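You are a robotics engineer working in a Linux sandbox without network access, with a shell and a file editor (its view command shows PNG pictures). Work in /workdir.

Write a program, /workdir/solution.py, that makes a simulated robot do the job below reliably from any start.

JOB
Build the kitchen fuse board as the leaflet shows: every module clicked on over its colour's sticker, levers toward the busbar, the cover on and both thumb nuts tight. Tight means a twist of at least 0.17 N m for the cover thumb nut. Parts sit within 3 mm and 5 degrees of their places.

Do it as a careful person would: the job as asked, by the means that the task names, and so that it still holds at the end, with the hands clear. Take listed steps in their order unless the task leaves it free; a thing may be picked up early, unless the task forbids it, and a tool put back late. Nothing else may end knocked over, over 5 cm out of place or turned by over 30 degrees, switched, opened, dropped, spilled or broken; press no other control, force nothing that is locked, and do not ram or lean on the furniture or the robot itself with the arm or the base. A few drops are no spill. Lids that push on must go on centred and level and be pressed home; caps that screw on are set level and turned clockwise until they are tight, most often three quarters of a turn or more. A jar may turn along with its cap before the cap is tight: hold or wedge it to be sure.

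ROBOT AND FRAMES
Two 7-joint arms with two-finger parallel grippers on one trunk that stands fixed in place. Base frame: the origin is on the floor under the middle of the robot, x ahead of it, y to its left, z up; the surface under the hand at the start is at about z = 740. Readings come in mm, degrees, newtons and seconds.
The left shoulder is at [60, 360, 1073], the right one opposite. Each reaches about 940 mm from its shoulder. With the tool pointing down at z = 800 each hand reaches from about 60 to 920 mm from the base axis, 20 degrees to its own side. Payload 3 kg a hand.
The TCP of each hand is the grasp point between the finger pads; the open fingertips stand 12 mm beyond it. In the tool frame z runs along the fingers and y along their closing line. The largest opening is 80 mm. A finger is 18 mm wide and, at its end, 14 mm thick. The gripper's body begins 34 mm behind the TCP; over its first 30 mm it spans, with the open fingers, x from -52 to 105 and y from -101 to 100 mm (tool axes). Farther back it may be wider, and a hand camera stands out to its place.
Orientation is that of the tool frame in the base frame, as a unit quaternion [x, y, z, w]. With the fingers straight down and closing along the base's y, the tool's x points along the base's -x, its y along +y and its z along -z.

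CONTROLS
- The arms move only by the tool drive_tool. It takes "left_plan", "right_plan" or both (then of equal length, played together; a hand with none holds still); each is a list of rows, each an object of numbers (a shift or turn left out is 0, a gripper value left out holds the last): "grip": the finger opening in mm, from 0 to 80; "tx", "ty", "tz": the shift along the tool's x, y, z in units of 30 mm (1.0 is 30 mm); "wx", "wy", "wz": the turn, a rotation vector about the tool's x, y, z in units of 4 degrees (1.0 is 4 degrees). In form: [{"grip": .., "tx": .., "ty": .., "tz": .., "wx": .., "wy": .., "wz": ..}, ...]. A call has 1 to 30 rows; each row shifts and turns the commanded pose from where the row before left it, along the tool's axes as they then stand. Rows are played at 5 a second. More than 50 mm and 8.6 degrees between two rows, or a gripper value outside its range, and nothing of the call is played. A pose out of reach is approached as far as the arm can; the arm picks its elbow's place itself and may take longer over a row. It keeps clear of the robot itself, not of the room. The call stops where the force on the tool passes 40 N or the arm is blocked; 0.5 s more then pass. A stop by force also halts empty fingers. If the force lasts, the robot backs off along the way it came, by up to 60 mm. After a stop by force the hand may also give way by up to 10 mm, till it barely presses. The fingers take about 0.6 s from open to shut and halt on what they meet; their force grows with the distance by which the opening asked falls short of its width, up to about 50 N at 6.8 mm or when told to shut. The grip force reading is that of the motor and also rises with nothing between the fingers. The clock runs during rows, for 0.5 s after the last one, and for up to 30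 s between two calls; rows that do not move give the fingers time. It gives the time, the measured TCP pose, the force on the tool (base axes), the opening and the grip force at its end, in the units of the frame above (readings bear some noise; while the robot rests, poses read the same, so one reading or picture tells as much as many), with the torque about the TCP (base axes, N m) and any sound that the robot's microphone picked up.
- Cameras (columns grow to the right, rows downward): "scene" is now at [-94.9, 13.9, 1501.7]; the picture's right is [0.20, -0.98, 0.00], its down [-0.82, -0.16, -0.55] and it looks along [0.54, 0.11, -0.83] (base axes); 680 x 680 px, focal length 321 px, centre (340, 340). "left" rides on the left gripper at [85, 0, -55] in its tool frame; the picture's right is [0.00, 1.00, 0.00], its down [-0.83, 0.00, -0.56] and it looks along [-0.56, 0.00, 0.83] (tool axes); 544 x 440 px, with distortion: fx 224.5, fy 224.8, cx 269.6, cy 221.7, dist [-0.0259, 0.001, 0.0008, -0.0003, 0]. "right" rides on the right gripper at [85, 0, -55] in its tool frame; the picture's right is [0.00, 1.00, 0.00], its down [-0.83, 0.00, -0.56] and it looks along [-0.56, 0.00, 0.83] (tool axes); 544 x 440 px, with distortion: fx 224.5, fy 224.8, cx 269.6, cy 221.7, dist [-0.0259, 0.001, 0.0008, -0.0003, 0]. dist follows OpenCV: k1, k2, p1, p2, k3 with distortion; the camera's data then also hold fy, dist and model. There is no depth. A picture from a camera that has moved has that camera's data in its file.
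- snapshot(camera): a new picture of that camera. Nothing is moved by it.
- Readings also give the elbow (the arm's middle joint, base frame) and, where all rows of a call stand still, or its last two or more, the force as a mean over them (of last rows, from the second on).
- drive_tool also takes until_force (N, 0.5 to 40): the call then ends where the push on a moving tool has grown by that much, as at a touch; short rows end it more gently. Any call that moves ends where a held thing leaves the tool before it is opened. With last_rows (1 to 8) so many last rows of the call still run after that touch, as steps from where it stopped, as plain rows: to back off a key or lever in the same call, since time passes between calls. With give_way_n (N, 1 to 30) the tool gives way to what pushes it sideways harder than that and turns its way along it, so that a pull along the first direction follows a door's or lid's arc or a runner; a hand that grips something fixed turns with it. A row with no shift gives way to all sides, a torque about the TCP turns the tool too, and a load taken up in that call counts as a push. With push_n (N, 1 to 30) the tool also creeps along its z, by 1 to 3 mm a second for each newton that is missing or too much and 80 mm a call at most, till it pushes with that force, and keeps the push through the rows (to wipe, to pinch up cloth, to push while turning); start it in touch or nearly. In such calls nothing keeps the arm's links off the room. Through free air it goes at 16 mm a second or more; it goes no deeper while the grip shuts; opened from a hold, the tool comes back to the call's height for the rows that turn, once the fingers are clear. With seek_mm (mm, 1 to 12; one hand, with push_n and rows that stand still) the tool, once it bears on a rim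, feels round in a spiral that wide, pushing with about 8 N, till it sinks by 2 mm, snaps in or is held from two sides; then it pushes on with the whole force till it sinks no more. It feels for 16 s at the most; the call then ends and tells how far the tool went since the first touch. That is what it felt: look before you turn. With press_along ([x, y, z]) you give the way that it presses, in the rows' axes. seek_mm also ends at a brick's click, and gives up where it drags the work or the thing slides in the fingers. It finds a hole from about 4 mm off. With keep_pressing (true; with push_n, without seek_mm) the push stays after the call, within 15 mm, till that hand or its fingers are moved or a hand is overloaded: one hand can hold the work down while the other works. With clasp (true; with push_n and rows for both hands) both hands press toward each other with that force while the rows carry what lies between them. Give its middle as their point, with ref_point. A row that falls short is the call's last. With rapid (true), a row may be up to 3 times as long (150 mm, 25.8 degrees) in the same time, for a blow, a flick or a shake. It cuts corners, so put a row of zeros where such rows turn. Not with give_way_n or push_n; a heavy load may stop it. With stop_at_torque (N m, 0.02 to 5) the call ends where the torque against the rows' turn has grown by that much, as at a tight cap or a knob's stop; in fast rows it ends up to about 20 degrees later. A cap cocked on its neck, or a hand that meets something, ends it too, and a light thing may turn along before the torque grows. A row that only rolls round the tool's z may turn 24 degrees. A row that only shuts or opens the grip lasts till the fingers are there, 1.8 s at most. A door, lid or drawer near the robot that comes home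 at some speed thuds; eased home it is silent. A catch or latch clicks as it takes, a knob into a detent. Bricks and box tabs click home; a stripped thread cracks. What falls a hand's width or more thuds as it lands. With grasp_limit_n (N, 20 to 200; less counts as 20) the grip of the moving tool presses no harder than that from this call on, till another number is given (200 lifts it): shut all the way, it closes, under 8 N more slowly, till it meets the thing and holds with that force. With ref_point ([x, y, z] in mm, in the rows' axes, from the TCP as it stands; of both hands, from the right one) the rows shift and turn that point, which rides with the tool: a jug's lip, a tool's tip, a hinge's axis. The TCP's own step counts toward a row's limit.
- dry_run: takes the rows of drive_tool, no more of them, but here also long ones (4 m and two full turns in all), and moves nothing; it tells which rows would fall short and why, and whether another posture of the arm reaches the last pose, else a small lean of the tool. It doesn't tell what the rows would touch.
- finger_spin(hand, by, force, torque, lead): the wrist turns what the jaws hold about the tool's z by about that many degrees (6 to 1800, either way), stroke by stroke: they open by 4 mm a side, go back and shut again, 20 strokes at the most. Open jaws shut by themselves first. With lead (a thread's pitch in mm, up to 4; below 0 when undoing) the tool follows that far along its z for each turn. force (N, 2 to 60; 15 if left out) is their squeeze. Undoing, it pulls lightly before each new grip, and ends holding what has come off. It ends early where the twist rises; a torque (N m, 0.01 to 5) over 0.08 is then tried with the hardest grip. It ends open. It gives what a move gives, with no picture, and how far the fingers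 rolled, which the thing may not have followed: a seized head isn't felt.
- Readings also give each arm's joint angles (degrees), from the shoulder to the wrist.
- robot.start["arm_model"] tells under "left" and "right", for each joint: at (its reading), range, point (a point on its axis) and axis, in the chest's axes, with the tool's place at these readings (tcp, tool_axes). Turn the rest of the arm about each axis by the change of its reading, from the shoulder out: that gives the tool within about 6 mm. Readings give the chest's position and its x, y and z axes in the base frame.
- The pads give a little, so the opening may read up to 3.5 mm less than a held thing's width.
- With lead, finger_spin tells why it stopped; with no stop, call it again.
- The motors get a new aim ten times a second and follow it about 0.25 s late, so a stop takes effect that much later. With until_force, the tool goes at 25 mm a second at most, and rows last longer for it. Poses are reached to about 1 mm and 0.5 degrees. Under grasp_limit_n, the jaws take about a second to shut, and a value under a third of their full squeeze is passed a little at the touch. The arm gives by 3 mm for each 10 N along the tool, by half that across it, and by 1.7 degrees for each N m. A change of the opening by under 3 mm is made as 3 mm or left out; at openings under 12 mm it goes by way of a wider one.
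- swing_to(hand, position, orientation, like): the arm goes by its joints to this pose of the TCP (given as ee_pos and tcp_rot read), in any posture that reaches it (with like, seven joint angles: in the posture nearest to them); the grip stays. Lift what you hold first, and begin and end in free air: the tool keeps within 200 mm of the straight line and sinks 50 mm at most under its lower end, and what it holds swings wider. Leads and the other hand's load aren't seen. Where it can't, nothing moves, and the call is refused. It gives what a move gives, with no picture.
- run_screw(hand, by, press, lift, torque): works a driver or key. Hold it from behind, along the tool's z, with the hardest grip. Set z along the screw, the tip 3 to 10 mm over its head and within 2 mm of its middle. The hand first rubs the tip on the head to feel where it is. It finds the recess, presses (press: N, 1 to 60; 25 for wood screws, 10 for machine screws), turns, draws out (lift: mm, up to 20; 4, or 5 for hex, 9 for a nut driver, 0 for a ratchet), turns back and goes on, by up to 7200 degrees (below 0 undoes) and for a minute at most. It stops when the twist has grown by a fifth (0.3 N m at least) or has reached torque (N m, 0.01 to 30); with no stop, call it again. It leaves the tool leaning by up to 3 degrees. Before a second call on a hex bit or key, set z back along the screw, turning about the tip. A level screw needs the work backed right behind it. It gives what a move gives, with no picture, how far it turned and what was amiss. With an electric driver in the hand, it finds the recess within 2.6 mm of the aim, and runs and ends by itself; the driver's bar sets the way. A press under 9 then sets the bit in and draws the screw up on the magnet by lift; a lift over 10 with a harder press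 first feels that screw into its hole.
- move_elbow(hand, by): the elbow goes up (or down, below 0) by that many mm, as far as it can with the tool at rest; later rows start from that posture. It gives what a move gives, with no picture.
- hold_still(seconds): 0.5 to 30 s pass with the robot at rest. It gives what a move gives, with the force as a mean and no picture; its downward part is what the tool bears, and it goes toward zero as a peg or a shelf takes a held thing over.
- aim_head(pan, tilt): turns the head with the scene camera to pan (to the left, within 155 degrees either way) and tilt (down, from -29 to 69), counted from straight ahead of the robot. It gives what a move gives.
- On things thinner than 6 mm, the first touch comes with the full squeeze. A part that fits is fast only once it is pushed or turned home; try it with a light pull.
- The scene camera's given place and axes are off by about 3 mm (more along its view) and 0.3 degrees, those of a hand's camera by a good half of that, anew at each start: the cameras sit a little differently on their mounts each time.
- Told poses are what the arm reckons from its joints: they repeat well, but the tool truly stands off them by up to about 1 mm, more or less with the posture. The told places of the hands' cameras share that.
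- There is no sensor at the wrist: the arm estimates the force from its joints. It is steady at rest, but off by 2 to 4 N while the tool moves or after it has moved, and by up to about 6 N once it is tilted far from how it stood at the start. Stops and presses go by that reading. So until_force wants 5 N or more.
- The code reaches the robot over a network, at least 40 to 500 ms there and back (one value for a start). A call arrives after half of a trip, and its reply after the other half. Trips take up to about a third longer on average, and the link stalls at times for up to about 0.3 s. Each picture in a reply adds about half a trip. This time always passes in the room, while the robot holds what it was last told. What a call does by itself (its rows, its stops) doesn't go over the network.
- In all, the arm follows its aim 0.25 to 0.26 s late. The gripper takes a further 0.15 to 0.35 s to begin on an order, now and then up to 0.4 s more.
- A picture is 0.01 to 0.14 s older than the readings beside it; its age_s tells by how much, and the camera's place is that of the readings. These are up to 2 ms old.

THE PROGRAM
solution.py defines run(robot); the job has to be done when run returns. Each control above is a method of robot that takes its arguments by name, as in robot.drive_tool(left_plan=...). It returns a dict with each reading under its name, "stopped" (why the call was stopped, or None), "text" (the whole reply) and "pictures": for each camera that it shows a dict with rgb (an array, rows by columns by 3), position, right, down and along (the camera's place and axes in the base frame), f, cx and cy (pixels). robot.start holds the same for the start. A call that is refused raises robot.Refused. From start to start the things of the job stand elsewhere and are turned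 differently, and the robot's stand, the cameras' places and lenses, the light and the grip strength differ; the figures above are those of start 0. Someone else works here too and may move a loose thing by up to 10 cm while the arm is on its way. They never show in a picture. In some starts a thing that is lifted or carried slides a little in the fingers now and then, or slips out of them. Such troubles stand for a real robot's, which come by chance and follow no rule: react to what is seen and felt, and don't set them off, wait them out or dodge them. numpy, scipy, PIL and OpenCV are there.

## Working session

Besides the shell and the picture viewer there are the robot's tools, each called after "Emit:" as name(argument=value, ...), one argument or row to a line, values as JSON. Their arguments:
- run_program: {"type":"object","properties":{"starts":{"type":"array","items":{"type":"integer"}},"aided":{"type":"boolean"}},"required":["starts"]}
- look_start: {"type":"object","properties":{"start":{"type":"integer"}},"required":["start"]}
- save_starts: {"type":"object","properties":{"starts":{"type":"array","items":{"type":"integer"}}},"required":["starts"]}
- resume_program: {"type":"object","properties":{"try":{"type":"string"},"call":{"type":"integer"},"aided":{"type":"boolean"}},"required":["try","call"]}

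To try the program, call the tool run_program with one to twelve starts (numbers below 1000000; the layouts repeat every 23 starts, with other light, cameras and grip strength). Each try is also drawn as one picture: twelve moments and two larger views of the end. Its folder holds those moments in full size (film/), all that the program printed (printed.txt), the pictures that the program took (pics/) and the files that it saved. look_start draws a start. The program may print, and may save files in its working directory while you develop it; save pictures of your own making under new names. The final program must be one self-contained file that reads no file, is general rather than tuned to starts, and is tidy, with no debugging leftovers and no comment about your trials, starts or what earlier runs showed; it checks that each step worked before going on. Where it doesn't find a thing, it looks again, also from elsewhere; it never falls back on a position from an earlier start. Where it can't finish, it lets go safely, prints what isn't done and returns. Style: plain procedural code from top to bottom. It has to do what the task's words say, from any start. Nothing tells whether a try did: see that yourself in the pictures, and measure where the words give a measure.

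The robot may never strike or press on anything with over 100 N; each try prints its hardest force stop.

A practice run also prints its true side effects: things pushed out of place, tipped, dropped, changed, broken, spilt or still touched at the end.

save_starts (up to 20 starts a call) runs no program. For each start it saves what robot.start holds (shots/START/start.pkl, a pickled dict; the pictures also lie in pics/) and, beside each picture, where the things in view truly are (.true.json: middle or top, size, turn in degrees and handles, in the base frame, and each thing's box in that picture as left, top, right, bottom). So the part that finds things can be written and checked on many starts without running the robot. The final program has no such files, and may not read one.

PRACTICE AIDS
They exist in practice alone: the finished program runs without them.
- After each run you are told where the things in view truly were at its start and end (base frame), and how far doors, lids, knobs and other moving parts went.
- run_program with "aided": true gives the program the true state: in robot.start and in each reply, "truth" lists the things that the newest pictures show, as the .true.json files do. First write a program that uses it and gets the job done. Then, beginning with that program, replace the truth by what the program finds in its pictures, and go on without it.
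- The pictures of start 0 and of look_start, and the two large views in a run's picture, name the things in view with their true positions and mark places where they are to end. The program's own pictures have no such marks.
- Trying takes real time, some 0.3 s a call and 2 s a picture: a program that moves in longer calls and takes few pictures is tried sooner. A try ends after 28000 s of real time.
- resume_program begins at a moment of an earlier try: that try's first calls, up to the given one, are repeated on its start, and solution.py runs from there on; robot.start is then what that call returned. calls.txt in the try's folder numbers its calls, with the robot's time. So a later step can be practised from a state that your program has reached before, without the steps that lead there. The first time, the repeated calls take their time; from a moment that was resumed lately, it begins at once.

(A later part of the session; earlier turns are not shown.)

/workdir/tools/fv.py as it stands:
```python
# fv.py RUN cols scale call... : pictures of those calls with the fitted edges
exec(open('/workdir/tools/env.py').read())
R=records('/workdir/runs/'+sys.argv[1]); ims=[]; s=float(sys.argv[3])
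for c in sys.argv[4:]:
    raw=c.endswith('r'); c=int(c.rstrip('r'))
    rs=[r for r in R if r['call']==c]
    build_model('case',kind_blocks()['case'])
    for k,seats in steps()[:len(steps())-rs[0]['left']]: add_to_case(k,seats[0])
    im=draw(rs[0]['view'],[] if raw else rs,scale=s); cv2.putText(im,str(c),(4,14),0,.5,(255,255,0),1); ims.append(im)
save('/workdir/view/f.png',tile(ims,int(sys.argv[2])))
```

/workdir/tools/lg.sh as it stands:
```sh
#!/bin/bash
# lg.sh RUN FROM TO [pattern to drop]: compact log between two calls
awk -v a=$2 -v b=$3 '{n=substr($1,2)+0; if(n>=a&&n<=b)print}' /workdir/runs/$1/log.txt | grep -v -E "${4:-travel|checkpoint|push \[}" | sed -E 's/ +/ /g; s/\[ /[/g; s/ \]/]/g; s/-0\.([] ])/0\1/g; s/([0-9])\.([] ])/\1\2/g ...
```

```bash
cd /workdir && W=200 tools/lg.sh 017_start39 919 950 "checkpoint"; W=200 tools/lg.sh 017_start44 333 360 "checkpoint"; tail -5 runs/017_start44/trace.txt; grep -h "survey:" runs/017_start44/log.txt | cut -c1-200; for s in 40 43 45; do W=200 tools/lg.sh 017_start$s 0 3000 "travel|checkpoint|fit " | awk '/=== end stop.*SEAT/{p=1} /=== cover/{p=0} p'; done
```

```text
[919] gripped 47.2 of 48.0 off [0.3 0.6 0.4]
[919] travel left [683.1 21.1 864.1] [178 -15] lifts 30 60 
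[920] travel left [683.1 21.1 864.1] [178 -15] lifts 0 60 
[923] fit load end stop shift [-0.7 -0.1 0.6] turn [0 -0.2 0] sharp 0.59 n 119 [0.59, 0.57, 0.57, 0.43]
[923] fit case case shift [-0.4 0.9 0.7] turn [-0.1 0.2 0.1] sharp 0.43 n 868 
[930] fit load end stop shift [0.5 -0.1 -0.3] turn [-0.1 -0.1 0] sharp 0.41 n 68 [0.41, 0.43, 0.44, 0.38]
[930] fit case case shift [-0.1 -0.2 0.5] turn [-0.1 0.1 0] sharp 0.46 n 310 
[936] ## lowered 0.0 off [-0.5 0.2 1.4] turn [0.2 0 0.1] F [-1.7 0.2 -1.1] op 47.2
[937] push [1.3 -0.9 -0.2] z 0.0
[938] push [0.9 0.2 1] z -2.1
[939] push [-0.1 0.7 4.9] z -2.2
[940] push [-0.1 1.2 7.9] z -3.4
[941] push [-1.1 -0.4 10.4] z -3.4
[942] push [-0.9 0.9 15.5] z -3.4
[943] push [-1.3 3.2 21.1] z -3.6
[944] push [0.6 -3.5 22.7] z -3.6
[945] push [-0.1 -1.7 29] z -3.6
[946] push [-2 -0.2 32.3] z -3.6
[947] push [-2.1 0.1 38] z -3.6
[948] ! ['LIMIT at 41 N ']
[948] ## pressed off [-2.6 0 -1.2] turn [0.2 0.5 0.2] F [4.1 -0.1 4.7] op 47.2
[948] FAILED
[949] travel left [683.4 21.9 864.5] [179 -15] lifts 30 30 
[950] travel left [683.4 21.9 864.5] [179 -15] lifts 0 30 
[333] === earth bar [547.7 194.3 756.4] right site 0 [0 0 25.5] y-150 p37 > y-90 p37 slack 14 worth 13 SEAT
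[333] travel left [380 460 1330] [0 0] lifts 30 0 
[334] travel left [380 460 1330] [0 0] lifts 0 0 
[337] travel right [547.7 194.3 855.5] [-150 37] lifts 0 0 
[340] fit seen earth bar shift [1.1 0.3 -0.2] turn [0 0 -0.7] sharp 0.50 n 298 [0.16, 0.17, 0.09]
[342] fit seen earth bar shift [-0.7 0.9 -0.1] turn [0 0 0] sharp 0.60 n 311 [0.31, 0.31, 0.17]
[348] gripped 53.3 of 54.0 off [-0.5 0 0.3]
[348] travel right [665.2 -73.1 853] [-90 37] lifts 60 0 
[349] travel right [665.2 -73.1 853] [-90 37] lifts 0 0 
[349] swing refused it found no way there; nothing moved
[350] ! ['right hand out of reach, approached as far as the arm can: row 17 (row 17: the arm is stretched; short by 3.0 mm and 3.0 degrees)']
346 drive r [  72.3 -210.3   26.2] [-150.3   37.1] F [-1.6 -0.1  0.5] T [  9. -13. -10.] op 68.1  
347 drive r [  72.5 -210.2   24.8] [-150.4   37.1] F [-1.1  0.5 -0.5] T [  5.  -6. -10.] op 68.1  
348 drive r [  72.5 -210.3   24.9] [-150.4   37.1] F [-1.4  0.4 -0.3] T [  5.  -9. -10.] op 53.3  
349 drive r [  72.6 -210.2   85.2] [-150.4   37.1] F [-1.2  0.4  0.6] T [ 15. -12. -12.] op 53.3  
350 drive r [ 21.6 -91.5  97.5] [78.5 37.1] F [ 1.9 -0.5 -0.7] T [22. 11.  7.] op 53.3  
[26 24s] survey: cover [ 636 -211] up 0.40; case [620 -14] up 0.36; yellow module [ 302 -292] (0, -90, 0) 0.39; blue module [ 452 -103] up 0.33; red module [ 344 -105] up 0.33; pink module [ 895 -176]
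[863] === end stop [734.2 174.3 758.6] left site 0 [-8 0 33.5] y-8 p15 > y-86 p15 slack 14 worth 14 SEAT
[880] gripped 47.3 of 48.0 off [0.6 0.6 0.1]
[895] ## lowered 0.0 off [0.1 0 2] turn [0.2 0.3 0.4] F [0.7 1.2 -2.4] op 47.3
[896] push [-1.1 1 -2.5] z 0.0
[897] push [-0.6 0.1 -0.4] z -1.8
[898] push [-1.8 1 4.5] z -2.0
[899] ! ['heard: snap']
[899] push [-1.6 3.1 7.8] z -3.1
[900] ## pressed off [-0.2 -0.1 -0.8] turn [-0.1 0.2 0.5] F [-0.3 0 -1.1] op 47.3
[903] seated [0 0 0] [0 0 0]
[903] === end stop [865.5 72.6 758.6] left site 0 [-10 0 33.5] y29 p-37 > y-86 p-37 slack 14 worth 6 SEAT
[917] gripped 47.3 of 48.0 off [-0.1 0.2 -0.3]
[934] ## lowered 0.0 off [-0.1 -0.1 1.8] turn [-0.1 0.1 -0.2] F [-0.4 0 -1.8] op 47.3
[935] push [0.6 -1.1 -2.8] z 0.0
[936] push [0.9 -0.6 -0.8] z -1.1
[937] ! ['heard: snap']
[937] push [-0.6 -1.7 5.7] z -2.1
[938] ## pressed off [0.7 -0.2 -0.5] turn [0.1 0 0] F [-0.3 -1.4 -2.4] op 47.3
[941] seated [0.4 0.2 -0.5] [0.3 -0.8 -0.6]
[1052] === end stop [794.7 117.2 758.9] left site 0 [-8 0 33.5] y-157 p15 > y5 p15 slack 14 worth 13 SEAT
[1066] gripped 47.4 of 48.0 off [0.1 -0.5 -0.1]
[1083] ## lowered 0.0 off [0.1 0.1 1.3] turn [-0.1 0 -0.2] F [0.5 -1.2 1.5] op 47.4
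[1084] push [-0.8 1.2 1.4] z 0.0
[1085] push [-1.2 1.8 3.2] z -0.8
[1086] push [-2.4 2.5 7.1] z -1.0
[1087] ! ['heard: snap']
[1087] push [-2.6 0.9 10.4] z -2.0
[1088] ## pressed off [-0.5 -0.2 -0.4] turn [0.1 0.1 -0.2] F [-0.8 -0.3 0.1] op 47.4
[1091] seated [0 0 0] [0 0 0]
[1091] === end stop [908.9 88.7 759] left site 0 [10 0 33.5] y163 p37 > y-175 p37 slack 14 worth 5 SEAT
[1104] gripped 47.4 of 48.0 off [0.3 -0.1 -0.3]
[1118] ## lowered 0.0 off [-0.7 0 1.7] turn [0.1 0.2 -0.3] F [0.1 0.3 -0.2] op 47.4
[1119] push [2.4 0.1 0.1] z 0.0
[1120] push [4.6 2 1.4] z -1.5
[1121] push [2.1 4.1 9.3] z -1.7
[1122] ! ['heard: snap']
[1122] push [3.3 2.9 13.2] z -2.6
[1123] ## pressed off [0.2 -0.1 -0.9] turn [0.1 0.2 -0.3] F [-6.1 -0.8 0.7] op 47.4
[1126] seated [0.4 0 -0.6] [0.1 0.2 -0.5]
[918] === end stop [749.5 -10.4 759.3] right site 0 [8 0 33.5] y175 p15 > y5 p15 slack 14 worth 14 SEAT
[930] gripped 47.3 of 48.0 off [0.3 0.4 -0.2]
[947] ## lowered 0.0 off [0.4 -0.7 1.7] turn [-0.1 0.2 -0.2] F [-2 -1.6 -1.3] op 47.3
[948] push [-0.5 -0.1 -0.7] z 0.0
[949] push [-1.8 -0.6 3.5] z -0.4
[950] push [-2.6 -1.5 7.5] z -0.5
[951] ! ['heard: snap']
[951] push [-0.1 1.1 11.5] z -1.4
[952] ## pressed off [-0.2 -0.2 -0.1] turn [0.2 -0.2 -0.1] F [-5.8 -3.7 -1.6] op 47.3
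[955] seated [0 0 0] [0 0 0]
[955] === end stop [788.3 123.8 759.6] left site 0 [6 0 33.5] y3 p0 > y-175 p0 slack 14 worth 15 SEAT
[971] gripped 47.3 of 48.0 off [0.1 -0.1 -0.2]
[989] ## lowered 0.0 off [0.2 0.1 1.5] turn [-0.3 0.2 -0.4] F [-1.7 0.5 -1.3] op 47.3
[990] push [1.7 -0.3 -1.3] z 0.0
[991] push [1.2 0.4 2.4] z -1.2
[992] push [0.2 1.3 6.7] z -1.3
[993] ! ['heard: snap']
[993] push [-3 2.2 12.1] z -2.2
[994] ## pressed off [1 0.1 -0.8] turn [-0.1 0.2 -0.4] F [-1 0.1 -0.8] op 47.3
[997] seated [0 0 0] [0 0 0]
```

```bash
cd /workdir && awk '$1>=930 && $1<=949' runs/017_start39/trace.txt | cut -c1-130; echo; awk '$1>=893 && $1<=900' runs/017_start40/trace.txt | cut -c1-130; grep "seated" runs/017_start39/log.txt | cut -c1-90; python tools/fv.py 017_start39 2 2 923 930
```

```text
931 drive l [-113.9    0.3   48.8] [178.5 -14.9] F [-1.1  0.6 -0.4] T [ 9. -3. 29.] op 47.2  
932 drive l [-113.9   -0.6   50.3] [178.7 -14.9] F [-0.6  1.2 -0.8] T [13.  8. 13.] op 47.2  
933 drive l [-113.9    0.5   50. ] [178.1 -15.1] F [-1.3  2.  -1.4] T [ 4. -2.  6.] op 47.2  
934 drive l [-113.8   -0.8   49.9] [178.7 -15.1] F [-1.1  1.3 -1.7] T [7. 8. 8.] op 47.2  
935 drive l [-114.1    0.4   43.5] [178.6 -14.9] F [ 0.6  1.2 -0.3] T [ 1. 20. 12.] op 47.2  
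936 drive l [-114.4    0.2   41.1] [178.7 -14.9] F [-1.7  0.2 -1.1] T [  7. -10.  21.] op 47.2  
937 drive l [-113.7    0.3   42.2] [178.7 -14.9] F [-1.3  0.9 -0.2] T [  1. -10.   3.] op 47.2  
938 drive l [-113.7    0.1   40.1] [178.7 -14.9] F [-0.9 -0.2  1. ] T [17. -2. 15.] op 47.2  
939 drive l [-114.     0.1   40. ] [178.7 -14.9] F [ 0.1 -0.7  4.9] T [13. -9. 14.] op 47.2  
940 drive l [-114.2   -0.2   38.8] [178.7 -14.9] F [ 0.1 -1.2  7.9] T [23. -4. 12.] op 47.2  
941 drive l [-114.4   -0.1   38.8] [178.7 -15.1] F [ 1.1  0.4 10.4] T [-10. -10.  17.] op 47.2  
942 drive l [-114.7   -0.1   38.8] [178.7 -14.9] F [ 0.9 -0.9 15.5] T [-16. -12.  22.] op 47.2  
943 drive l [-115.2    0.1   38.6] [178.7 -14.8] F [ 1.4 -3.2 21.1] T [ 24. -19.  -3.] op 47.2  
944 drive l [-115.5    0.1   38.6] [178.7 -14.6] F [-0.7  3.5 22.7] T [-31.  -7.   7.] op 47.2  
945 drive l [-115.5    0.1   38.6] [178.7 -14.5] F [ 0.1  1.7 29. ] T [-43. -20.   9.] op 47.2  
946 drive l [-115.5    0.1   38.6] [178.7 -14.6] F [ 2.   0.3 32.3] T [  2. -28.   1.] op 47.2  
947 drive l [-115.5    0.1   38.6] [178.7 -14.5] F [ 2.1 -0.  38. ] T [-23. -28.   6.] op 47.2  
948 drive l [-115.5    0.1   38.5] [178.8 -14.5] F [ 4.1 -0.1  4.7] T [ 2. -8.  3.] op 47.2 STOP 
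949 drive l [-116.3    0.1  122.6] [178.7 -14.4] F [-1.4  1.2 -1.7] T [-4. -9.  5.] op 47.2  

893 drive l [-112.3   -0.1   48.9] [-86.2  15.4] F [-1.4  1.1 -2.5] T [-15. -19.   7.] op 47.3  
894 drive l [-112.1    0.1   43.3] [-86.2  15.4] F [-1.7  1.9 -2.1] T [-18. -15.  16.] op 47.3  
895 drive l [-112.1   -0.1   41. ] [-85.7  15. ] F [ 0.7  1.2 -2.4] T [-17.  -8.   9.] op 47.3  
896 drive l [-112.1   -0.    41.2] [-85.7  15. ] F [ 1.1  1.  -2.5] T [-18.  -9.   8.] op 47.3  
897 drive l [-112.    -0.2   39.4] [-85.7  15. ] F [ 0.1  0.6 -0.4] T [ -9. -10.  10.] op 47.3  
898 drive l [-112.2   -0.5   39.2] [-85.7  15.1] F [1.1 1.7 4.5] T [ -9. -14.  12.] op 47.3  
899 drive l [-111.4   -0.2   38.1] [-85.5  15.2] F [3.2 1.4 7.8] T [ -8. -16.  12.] op 47.3  ['heard: snap']
900 drive l [-111.4   -0.2   38.2] [-85.5  15.1] F [-0.3  0.  -1.1] T [-16.  -9.  13.] op 47.3  
[77 125s]    seated [-0.5  1.1 -1.1] [ 0.3 -0.5 -0.5]
[151 264s]    seated [-0.6 -1.5 -0.7] [-0.5  0.4 -1. ]
[224 381s]    seated [-0.6 -0.3  0.6] [-0.3 -0.1 -0.5]
[270 444s]    seated [ 0.5 -0.2  0.6] [-0.  -0.5  0.1]
[403 656s]    seated [1.7 0.1 0.6] [ 0.1 -2.8  0.1]
[491 780s]    seated [-0.2  0.1  1.8] [-0.3  0.6 -0.1]
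[530 829s]    seated [ 0.4  0.2 -0.4] [ 0.5 -0.5 -0. ]
[596 920s]    seated [ 0.4  0.2 -0.2] [ 0.3 -0.6  0. ]
[637 969s]    seated [ 0.6  0.2 -0.3] [ 0.1 -0.8 -0.4]
[681 1027s]    seated [0.4 0.3 0.3] [ 0.3 -0.8 -0.4]
[723 1078s]    seated [ 1.6  0.5 -0.3] [ 0.4 -1.8  0.3]
[761 1124s]    seated [0.4 0.3 0. ] [ 0.3 -0.6  0.1]
[802 1179s]    seated [ 0.6  0.3 -0. ] [ 0.2 -1.  -0. ]
[840 1225s]    seated [ 1.   0.2 -0.3] [ 0.1 -0.9 -0.1]
[905 1317s]    seated [ 0.4 -0.5 -0.1] [-0.2  0.5 -0.3]
```

View /workdir/view/f.png

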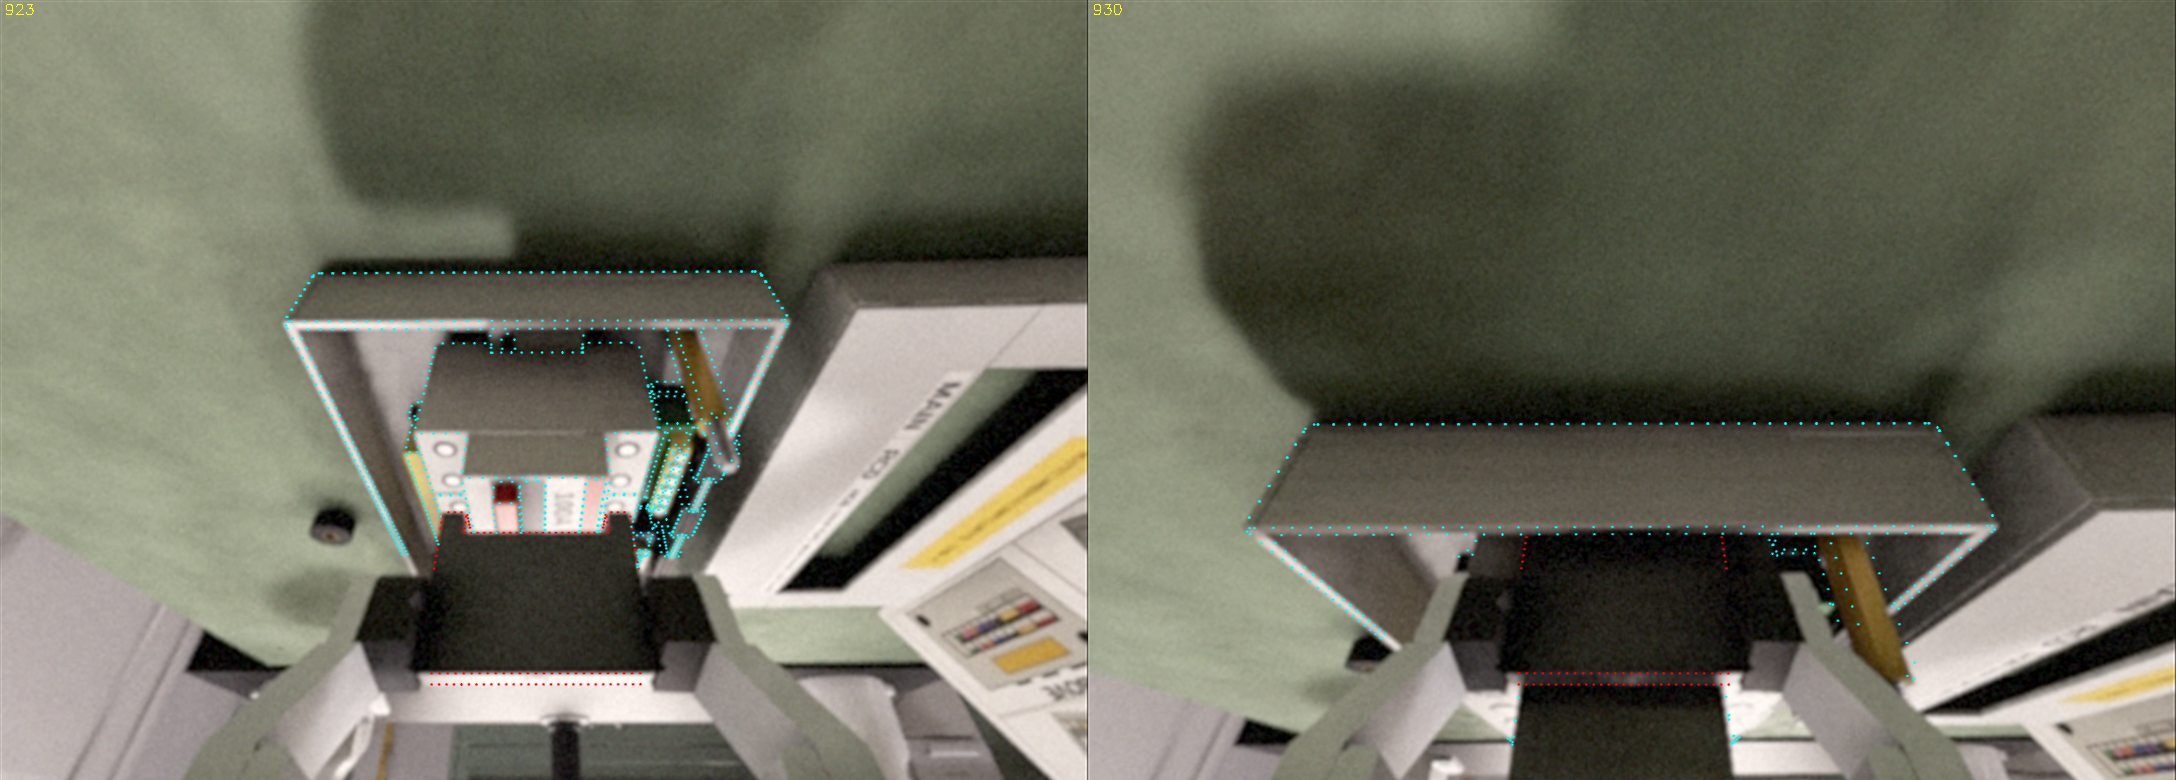

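```bash
cd /workdir && for s in 39 40 41 42 43 44 45 59; do echo "== $s"; cat runs/017_start$s/printed.txt | cut -c1-150 | tr '\n' ';'; echo; grep -E "left the tool|out of reach|refused|blocked|pop|LIMIT|limit|thud|HIGHEST" runs/017_start$s/log.txt | sed -E 's/ +/ /g' | cut -c1-150 | head -12; done
```

```text
== 39
survey at call 26 missing [];survey at call 308 missing [];left to do ['end stop', 'end stop', 'cover', 'nut', 'nut'];
[227 389s] swing refused it found no way there; nothing moved
[267 442s] ! drive_tool ['stopped in row 1 (right hand): the force on the tool passed its limit at 41 N (the readings are from after the stop)']
[311 530s] swing refused it found no way there; nothing moved
[350 587s] swing refused it found no way there; nothing moved
[948 1383s] ! drive_tool ['stopped in row 1 (left hand): the force on the tool passed its limit at 41 N (the readings are from after the stop)']
[978 1416s] ! drive_tool ['stopped in row 1 (left hand): the force on the tool passed its limit at 42 N (the readings are from after the stop)']
[1005 1445s] ! drive_tool ['stopped in row 1 (left hand): the force on the tool passed its limit at 42 N (the readings are from after the stop)']
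== 40
survey at call 26 missing [];left to do [];
[123 181s] ! drive_tool ['stopped in row 1 (left hand): the force on the tool passed its limit at 40 N (the readings are from after the stop)']
[214 285s] ! drive_tool ['stopped in row 1 (left hand): the force on the tool passed its limit at 43 N (the readings are from after the stop)']
[346 472s] swing refused it found no way there; nothing moved
[1027 1377s] ! finger_spin ['heard: pop', 'fingers rolled: 160.0', 'strokes: 3', 'stopped: it has come off its thread and is still held']
[1060 1457s] ! finger_spin ['heard: pop', 'fingers rolled: 0.0', 'strokes: 1', 'stopped: it has come off its thread and is still held']
== 41
survey at call 26 missing ['yellow module'];yellow module NO PLAN;survey at call 507 missing [];lost green module at call 805;survey at call 834 missing [];green module NO PLAN;survey at call 863 missing [];green module NO PLAN;survey at call 892 missing [];green module NO PLAN;survey at call 921 missing [];green module NO PLAN;survey at call 950 missing [];green module NO PLAN;survey at call 979 missing [];left to do ['green module', 'white module', 'end stop', 'end stop', 'cover', 'nut', 'nut'];
[220 294s] ! drive_tool ['stopped in row 1 (right hand): the force on the tool passed its limit at 41 N (the readings are from after the stop)']
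[803 1049s] ! drive_tool ['stopped in row 2 (right hand): the held thing left the tool']
== 42
survey at call 26 missing [];survey at call 447 missing [];white module NO PLAN;survey at call 790 missing [];white module NO PLAN;survey at call 819 missing [];white module NO PLAN;survey at call 848 missing [];white module NO PLAN;survey at call 877 missing [];white module NO PLAN;survey at call 906 missing [];white module NO PLAN;survey at call 935 missing [];left to do ['white module', 'end stop', 'end stop', 'cover', 'nut', 'nut'];
[215 302s] ! drive_tool ['stopped in row 1 (left hand): the force on the tool passed its limit at 42 N (the readings are from after the stop)']
[346 475s] swing refused it found no way there; nothing moved
[417 560s] swing refused it found no way there; nothing moved
[418 563s] ! drive_tool ['left hand out of reach, approached as far as the arm can: row 10 (row 10: the arm would meet the other arm; short by 32.0 mm
== 43
survey at call 26 missing [];grommet NO PLAN;survey at call 159 missing [];survey at call 250 missing [];survey at call 485 missing [];left to do ['nut'];
[363 627s] ! drive_tool ['stopped in row 1 (right hand): the force on the tool passed its limit at 40 N (the readings are from after the stop)']
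[1218 1955s] ! finger_spin ['heard: pop', 'fingers rolled: 90.0', 'strokes: 2']
== 44
survey at call 26 missing [];left to do ['earth bar', 'red module', 'yellow module', 'dark module', 'purple module', 'blue module', 'orange module', 'pink module', 'green module',;
[224 302s] ! drive_tool ['stopped in row 1 (left hand): the force on the tool passed its limit at 40 N (the readings are from after the stop)']
[349 473s] swing refused it found no way there; nothing moved
[350 478s] ! drive_tool ['right hand out of reach, approached as far as the arm can: row 17 (row 17: the arm is stretched; short by 3.0 mm and 3.0 deg
== 45
survey at call 26 missing [];survey at call 118 missing [];left to do [];
[265 366s] ! drive_tool ['stopped in row 1 (right hand): the force on the tool passed its limit at 40 N (the readings are from after the stop)']
[543 725s] swing refused it found no way there; nothing moved
[1090 1398s] ! finger_spin ['heard: pop', 'fingers rolled: 40.0', 'strokes: 2', 'stopped: it has come off its thread and is still held']
== 59
survey at call 26 missing [];survey at call 170 missing [];survey at call 389 missing [];purple module NO PLAN;survey at call 656 missing [];purple module NO PLAN;survey at call 685 missing [];purple module NO PLAN;survey at call 714 missing [];purple module NO PLAN;survey at call 743 missing [];purple module NO PLAN;survey at call 772 missing [];purple module NO PLAN;survey at call 801 missing [];left to do ['purple module', 'blue module', 'orange module', 'pink module', 'green module', 'white module', 'end stop', 'end stop', 'cover', 'nut', 'n;
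[215 378s] ! drive_tool ['stopped in row 1 (left hand): the force on the tool passed its limit at 40 N (the readings are from after the stop)']
[221 390s] swing refused it found no way there; nothing moved
[260 448s] ! drive_tool ['stopped in row 1 (right hand): the force on the tool passed its limit at 42 N (the readings are from after the stop)']
[407 702s] swing refused it found no way there; nothing moved
```

```bash
cd /workdir && for s in 39 40 41 42 43 44 45 59; do awk '/===/{k=$4} /snap|click/{c[k]++} END{for(x in c) printf "%s:%d ", x, c[x]; print ""}' runs/017_start$s/log.txt; done; D="travel|checkpoint|push \[|fit case"; export W=170; tools/lg.sh 017_start39 270 285 "$D"; echo; tools/lg.sh 017_start42 405 425 "$D";  echo; tools/lg.sh 017_start43 100 135 "$D"; tools/lg.sh 017_start43 205 225 "$D"; tools/lg.sh 017_start43 445 460 "$D"; echo; tools/lg.sh 017_start45 80 95 "$D"; echo;  tools/lg.sh 017_start59 130 145 "$D"; tools/lg.sh 017_start59 345 365 "$D"
```

```text
orange:1 neutral:1 purple:1 dark:1 red:1 white:1 yellow:1 pink:1 earth:1 green:1 blue:1 
end:2 orange:1 neutral:1 purple:1 dark:1 red:1 white:1 yellow:1 pink:1 earth:1 green:1 blue:1 
orange:1 neutral:1 purple:1 dark:1 red:1 yellow:1 pink:1 earth:1 blue:1 
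orange:1 neutral:1 purple:1 dark:1 red:1 yellow:1 pink:1 earth:1 green:1 blue:1 
end:2 orange:1 neutral:1 purple:1 dark:1 red:1 white:1 yellow:1 pink:1 earth:1 green:1 blue:1 
neutral:1 
end:2 orange:1 neutral:1 purple:1 dark:1 red:1 white:1 yellow:1 pink:1 earth:1 green:1 blue:1 
neutral:1 dark:1 red:1 yellow:1 earth:1 
[270] fit after busbar shift [-0.4 0.3 0.6] turn [0 0.5 0.1] sharp 0.63 n 263 
[270] seated [0.5 -0.2 0.6] [0 -0.5 0.1]
[270] === neutral bar [245.2 -227.7 746.8] left site 0 [-8.5 0 11] y162 p0 > y60 p0 slack 14 worth 26 to [556.8 298.3]
[276] fit seen neutral bar shift [-1 -0.4 0] turn [0 0.1 -0.4] sharp 0.47 n 189 [0.31, 0.31, 0.31]
[278] fit seen neutral bar shift [0.7 -0.1 0.1] turn [0 0 1.3] sharp 0.07 n 176 [0.0, 0.0, 0.0]

[412] ! ['heard: snap']
[413] ## pressed off [0 0.1 0] turn [0.1 0.2 0.3] F [-0.2 2.2 1] op 44.6
[416] fit after red module shift [-0.2 -0.1 -0.7] turn [0.1 0.3 0.2] sharp 0.65 n 411 
[416] seated [0.4 0 -0.7] [-0.1 -0.3 0.2]
[416] === yellow module [265.5 -183 758.6] left site 0 [16 0 65] y178 p50 > y180 p-40 slack 14 worth 25 to [560 190]
[417] swing refused it found no way there; nothing moved
[418] ! ['left hand out of reach, approached as far as the arm can: row 10 (row 10: the arm would meet the other arm; short by 32.0 mm and 4.0 degrees)']

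[104] fit load grommet shift [0.3 0 -0.5] turn [0 0 0] sharp 0.52 n 72 [0.52, 0.52, 0.54, 0.48]
[111] ## lowered off [-0.5 -0.4 7.6] turn [0.4 0.2 0] F [-2.6 0.3 -0.3] op 11.2
[127] ## poked from 0.0 off [0.1 -1 0.1] turn [-0.2 0.1 0] F [-0.2 -1.6 2.5] op 0.0
[130] fit after grommet shift [-0.5 0.3 0.7] turn [-1.2 -1.8 0] sharp 0.67 n 128 
[130] seated [0 -0.2 0.7] [1.6 -1.4 0]
[130] === grommet NO PLAN
[205] set down at -3.7 over table 10.574617434998459 11.320044064764375
[207] === grommet [672 242.2 751.4] left site 0 [0 0 21.5] y-90 p0 > y5 p0 slack 14 worth 20 SEAT
[211] fit seen grommet shift [7.2 4.6 0] turn [0 0 0] sharp 0.33 n 142 [0.04, 0.27, 0.26]
[213] fit seen grommet shift [0.8 0.6 -0.1] turn [0 0 0.4] sharp 0.22 n 132 [0.17, 0.17, 0.15]
[448] ! ['heard: snap']
[449] ## pressed off [0.1 0.6 1.1] turn [0.2 0.1 -0.1] F [-2.7 2.4 -2] op 53.1
[452] fit after neutral bar shift [0.1 -0.6 1.4] turn [-1.6 -0.4 0.3] sharp 0.54 n 250 
[452] seated [1.1 0.1 1.4] [0.3 -1.7 0.3]
[452] === earth bar [373.1 160.3 746.6] left site 0 [-10.5 0 11] y174 p-25 > y180 p-25 slack 14 worth 26 to [468.9 222.5]
[456] fit seen earth bar shift [-1.5 1.3 -0.1] turn [0 0.1 -0.6] sharp 0.44 n 178 [0.09, 0.09, 0.09]

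[80] fit after grommet shift [0.6 0.5 -1.2] turn [0.1 -0.4 -0.2] sharp 0.63 n 133 
[80] seated [-0.4 0.7 -1.2] [0.4 0.1 -0.2]
[80] === grommet [334 120.2 750.9] right site 0 [0 0 21.5] y-39 p15 > y-175 p15 slack 14 worth 19 SEAT
[86] fit seen grommet shift [0 -0.1 -0.1] turn [0 0 0.5] sharp 0.39 n 119 [0.36, 0.36, 0.21]
[88] fit seen grommet shift [-0.4 -0.5 0] turn [0 0 0.7] sharp 0.02 n 136 [0.0, 0.0, 0.0]

[133] fit seen grommet shift [-0.9 0.9 0.1] turn [0 0 -14.8] sharp 0.42 n 131 [0.24, 0.35, 0.25]
[135] fit seen grommet shift [0.7 0 -0.3] turn [0 0 -1.4] sharp 0.32 n 90 [0.27, 0.26, 0.26]
[347] ! ['heard: snap']
[348] ## pressed off [0 1 0.9] turn [0.2 0 0] F [0.8 4 6.5] op 52.8
[351] fit after neutral bar shift [0 -0.6 1.2] turn [-1 -0.2 0.1] sharp 0.56 n 252 
[351] seated [-0.9 -0.1 1.2] [-0.2 1 0.1]
[351] === earth bar [316.1 117.7 746.9] right site 0 [-8.5 0 11] y175 p0 > y60 p0 slack 14 worth 23 to [266.8 168.3]
[357] fit seen earth bar shift [-0.5 -1.6 -0.8] turn [0 0 -0.9] sharp 0.57 n 188 [0.34, 0.34, 0.34]
[359] fit seen earth bar shift [0.1 -0.6 -0.1] turn [0 0 1.3] sharp 0.05 n 176 [0.0, 0.0, 0.0]
```

```bash
cd /workdir && cat tools/fv.py; python tools/fv.py 017_start39 2 1 276 278 && cp view/f.png view/f1.png; python tools/fv.py 017_start45 2 1 86 88 && cp view/f.png view/f2.png; python tools/fv.py 017_start59 2 1 357 359 && cp view/f.png view/f3.png; python tools/fv.py 017_start59 2 1 133 135 && cp view/f.png view/f4.png;  python tools/fv.py 017_start43 2 1 211 213 && cp view/f.png view/f5.png; python tools/fv.py 017_start43 2 1 456 456 && cp view/f.png view/f6.png; python -c "
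import cv2,numpy as np
a=[cv2.imread('view/f%d.png'%k) for k in range(1,7)]
cv2.imwrite('view/f.png',np.vstack([np.hstack(a[k:k+2]) for k in (0,2,4)]))"; awk '$1>=133 && $1<=143' runs/017_start59/trace.txt | cut -c1-120;  awk '$1>=211 && $1<=222' runs/017_start43/trace.txt | cut -c1-120
```

```text
# fv.py RUN cols scale call... : pictures of those calls with the fitted edges
exec(open('/workdir/tools/env.py').read())
R=records('/workdir/runs/'+sys.argv[1]); ims=[]; s=float(sys.argv[3])
for c in sys.argv[4:]:
    raw=c.endswith('r'); c=int(c.rstrip('r'))
    rs=[r for r in R if r['call']==c]
    build_model('case',kind_blocks()['case'])
    for k,seats in steps()[:len(steps())-rs[0]['left']]: add_to_case(k,seats[0])
    im=draw(rs[0]['view'],[] if raw else rs,scale=s); cv2.putText(im,str(c),(4,14),0,.5,(255,255,0),1); ims.append(im)
save('/workdir/view/f.png',tile(ims,int(sys.argv[2])))
134 drive l [180.3 220.6  44. ] [-91.9   0.2] F [0.5 0.5 0.2] T [-9.  7. -1.] op 44.1  
136 drive l [180.6 219.7  36.1] [-92.5  -0.2] F [-0.4  1.5  0.6] T [-14.   3.  18.] op 44.1  
137 drive l [179.4 220.4  37.4] [-93.   -0.2] F [-0.4  2.   0.4] T [-13.  -1.   9.] op 44.1  
138 drive l [179.3 219.5  23.4] [-93.    0.2] F [0.9 1.4 1.1] T [-12.   9.   0.] op 44.1  
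139 drive l [179.9 220.5  18.6] [-93.    0.2] F [-0.5  1.6  1.4] T [-17.   7. -12.] op 44.1  
140 drive l [179.7 220.3  16.7] [-92.9   0.1] F [-0.3  1.9  4.2] T [-33.   1.   7.] op 44.1  
141 drive l [180.1 219.6  76. ] [-93.   -0.2] F [-0.2  1.2 -1.4] T [-27.   6. -13.] op 44.1  
142 swing l [ 241.7 -214.2  310. ] [ 0.2 19.9] F [-2.1  1.4  1.5] T [-17. -22.   4.] op 44.1  
143 drive l [ 240.3 -213.   310.1] [ 0.1 20.1] F [-0.7  1.6  2.4] T [-15.   5.   9.] op 44.1  
212 drive l [-128.2 -213.7   48.7] [-90.1   0.4] F [-1.5 -1.5 -0.2] T [ 23. -15.  18.] op 26.2  
214 drive l [-129.2 -213.9   44. ] [-89.5  -0.2] F [-2.1  1.  -0.9] T [ -3. -26.   3.] op 26.2  
215 drive l [-129.6 -214.8   42.5] [-90.2  -0.2] F [ 0.2 -2.1 -0.1] T [18.  0. 17.] op 26.2  
216 drive l [-129.7 -213.1   42.4] [-89.6   0.4] F [-0.  -1.5 -2.1] T [16. -2.  9.] op 26.2  
217 drive l [-129.6 -214.    43.7] [-89.5  -0.1] F [-0.9 -0.3  1. ] T [-3. -9.  6.] op 26.2  
218 drive l [-130.  -214.1   30. ] [-90.1  -0.2] F [-0.9 -2.6 -0.5] T [39. -6.  0.] op 26.2  
219 drive l [-128.8 -214.3   24.2] [-89.5  -0.1] F [ 0.2 -1.6 -0.8] T [28. 15.  4.] op 26.2  
220 drive l [-130.8 -214.1   23.7] [-90.1  -0.1] F [-0.9 -0.3  1.1] T [  6. -14.  11.] op 26.2  
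221 drive l [-129.6 -213.8   80.5] [-90.   -0.2] F [-0.  -0.3 -0.2] T [17.  7. 26.] op 26.2  
222 swing l [ 214.2 -298.   309.6] [ 0.1 19.7] F [-1.  -0.5 -1. ] T [ -4. -17.   5.] op 26.2  
```

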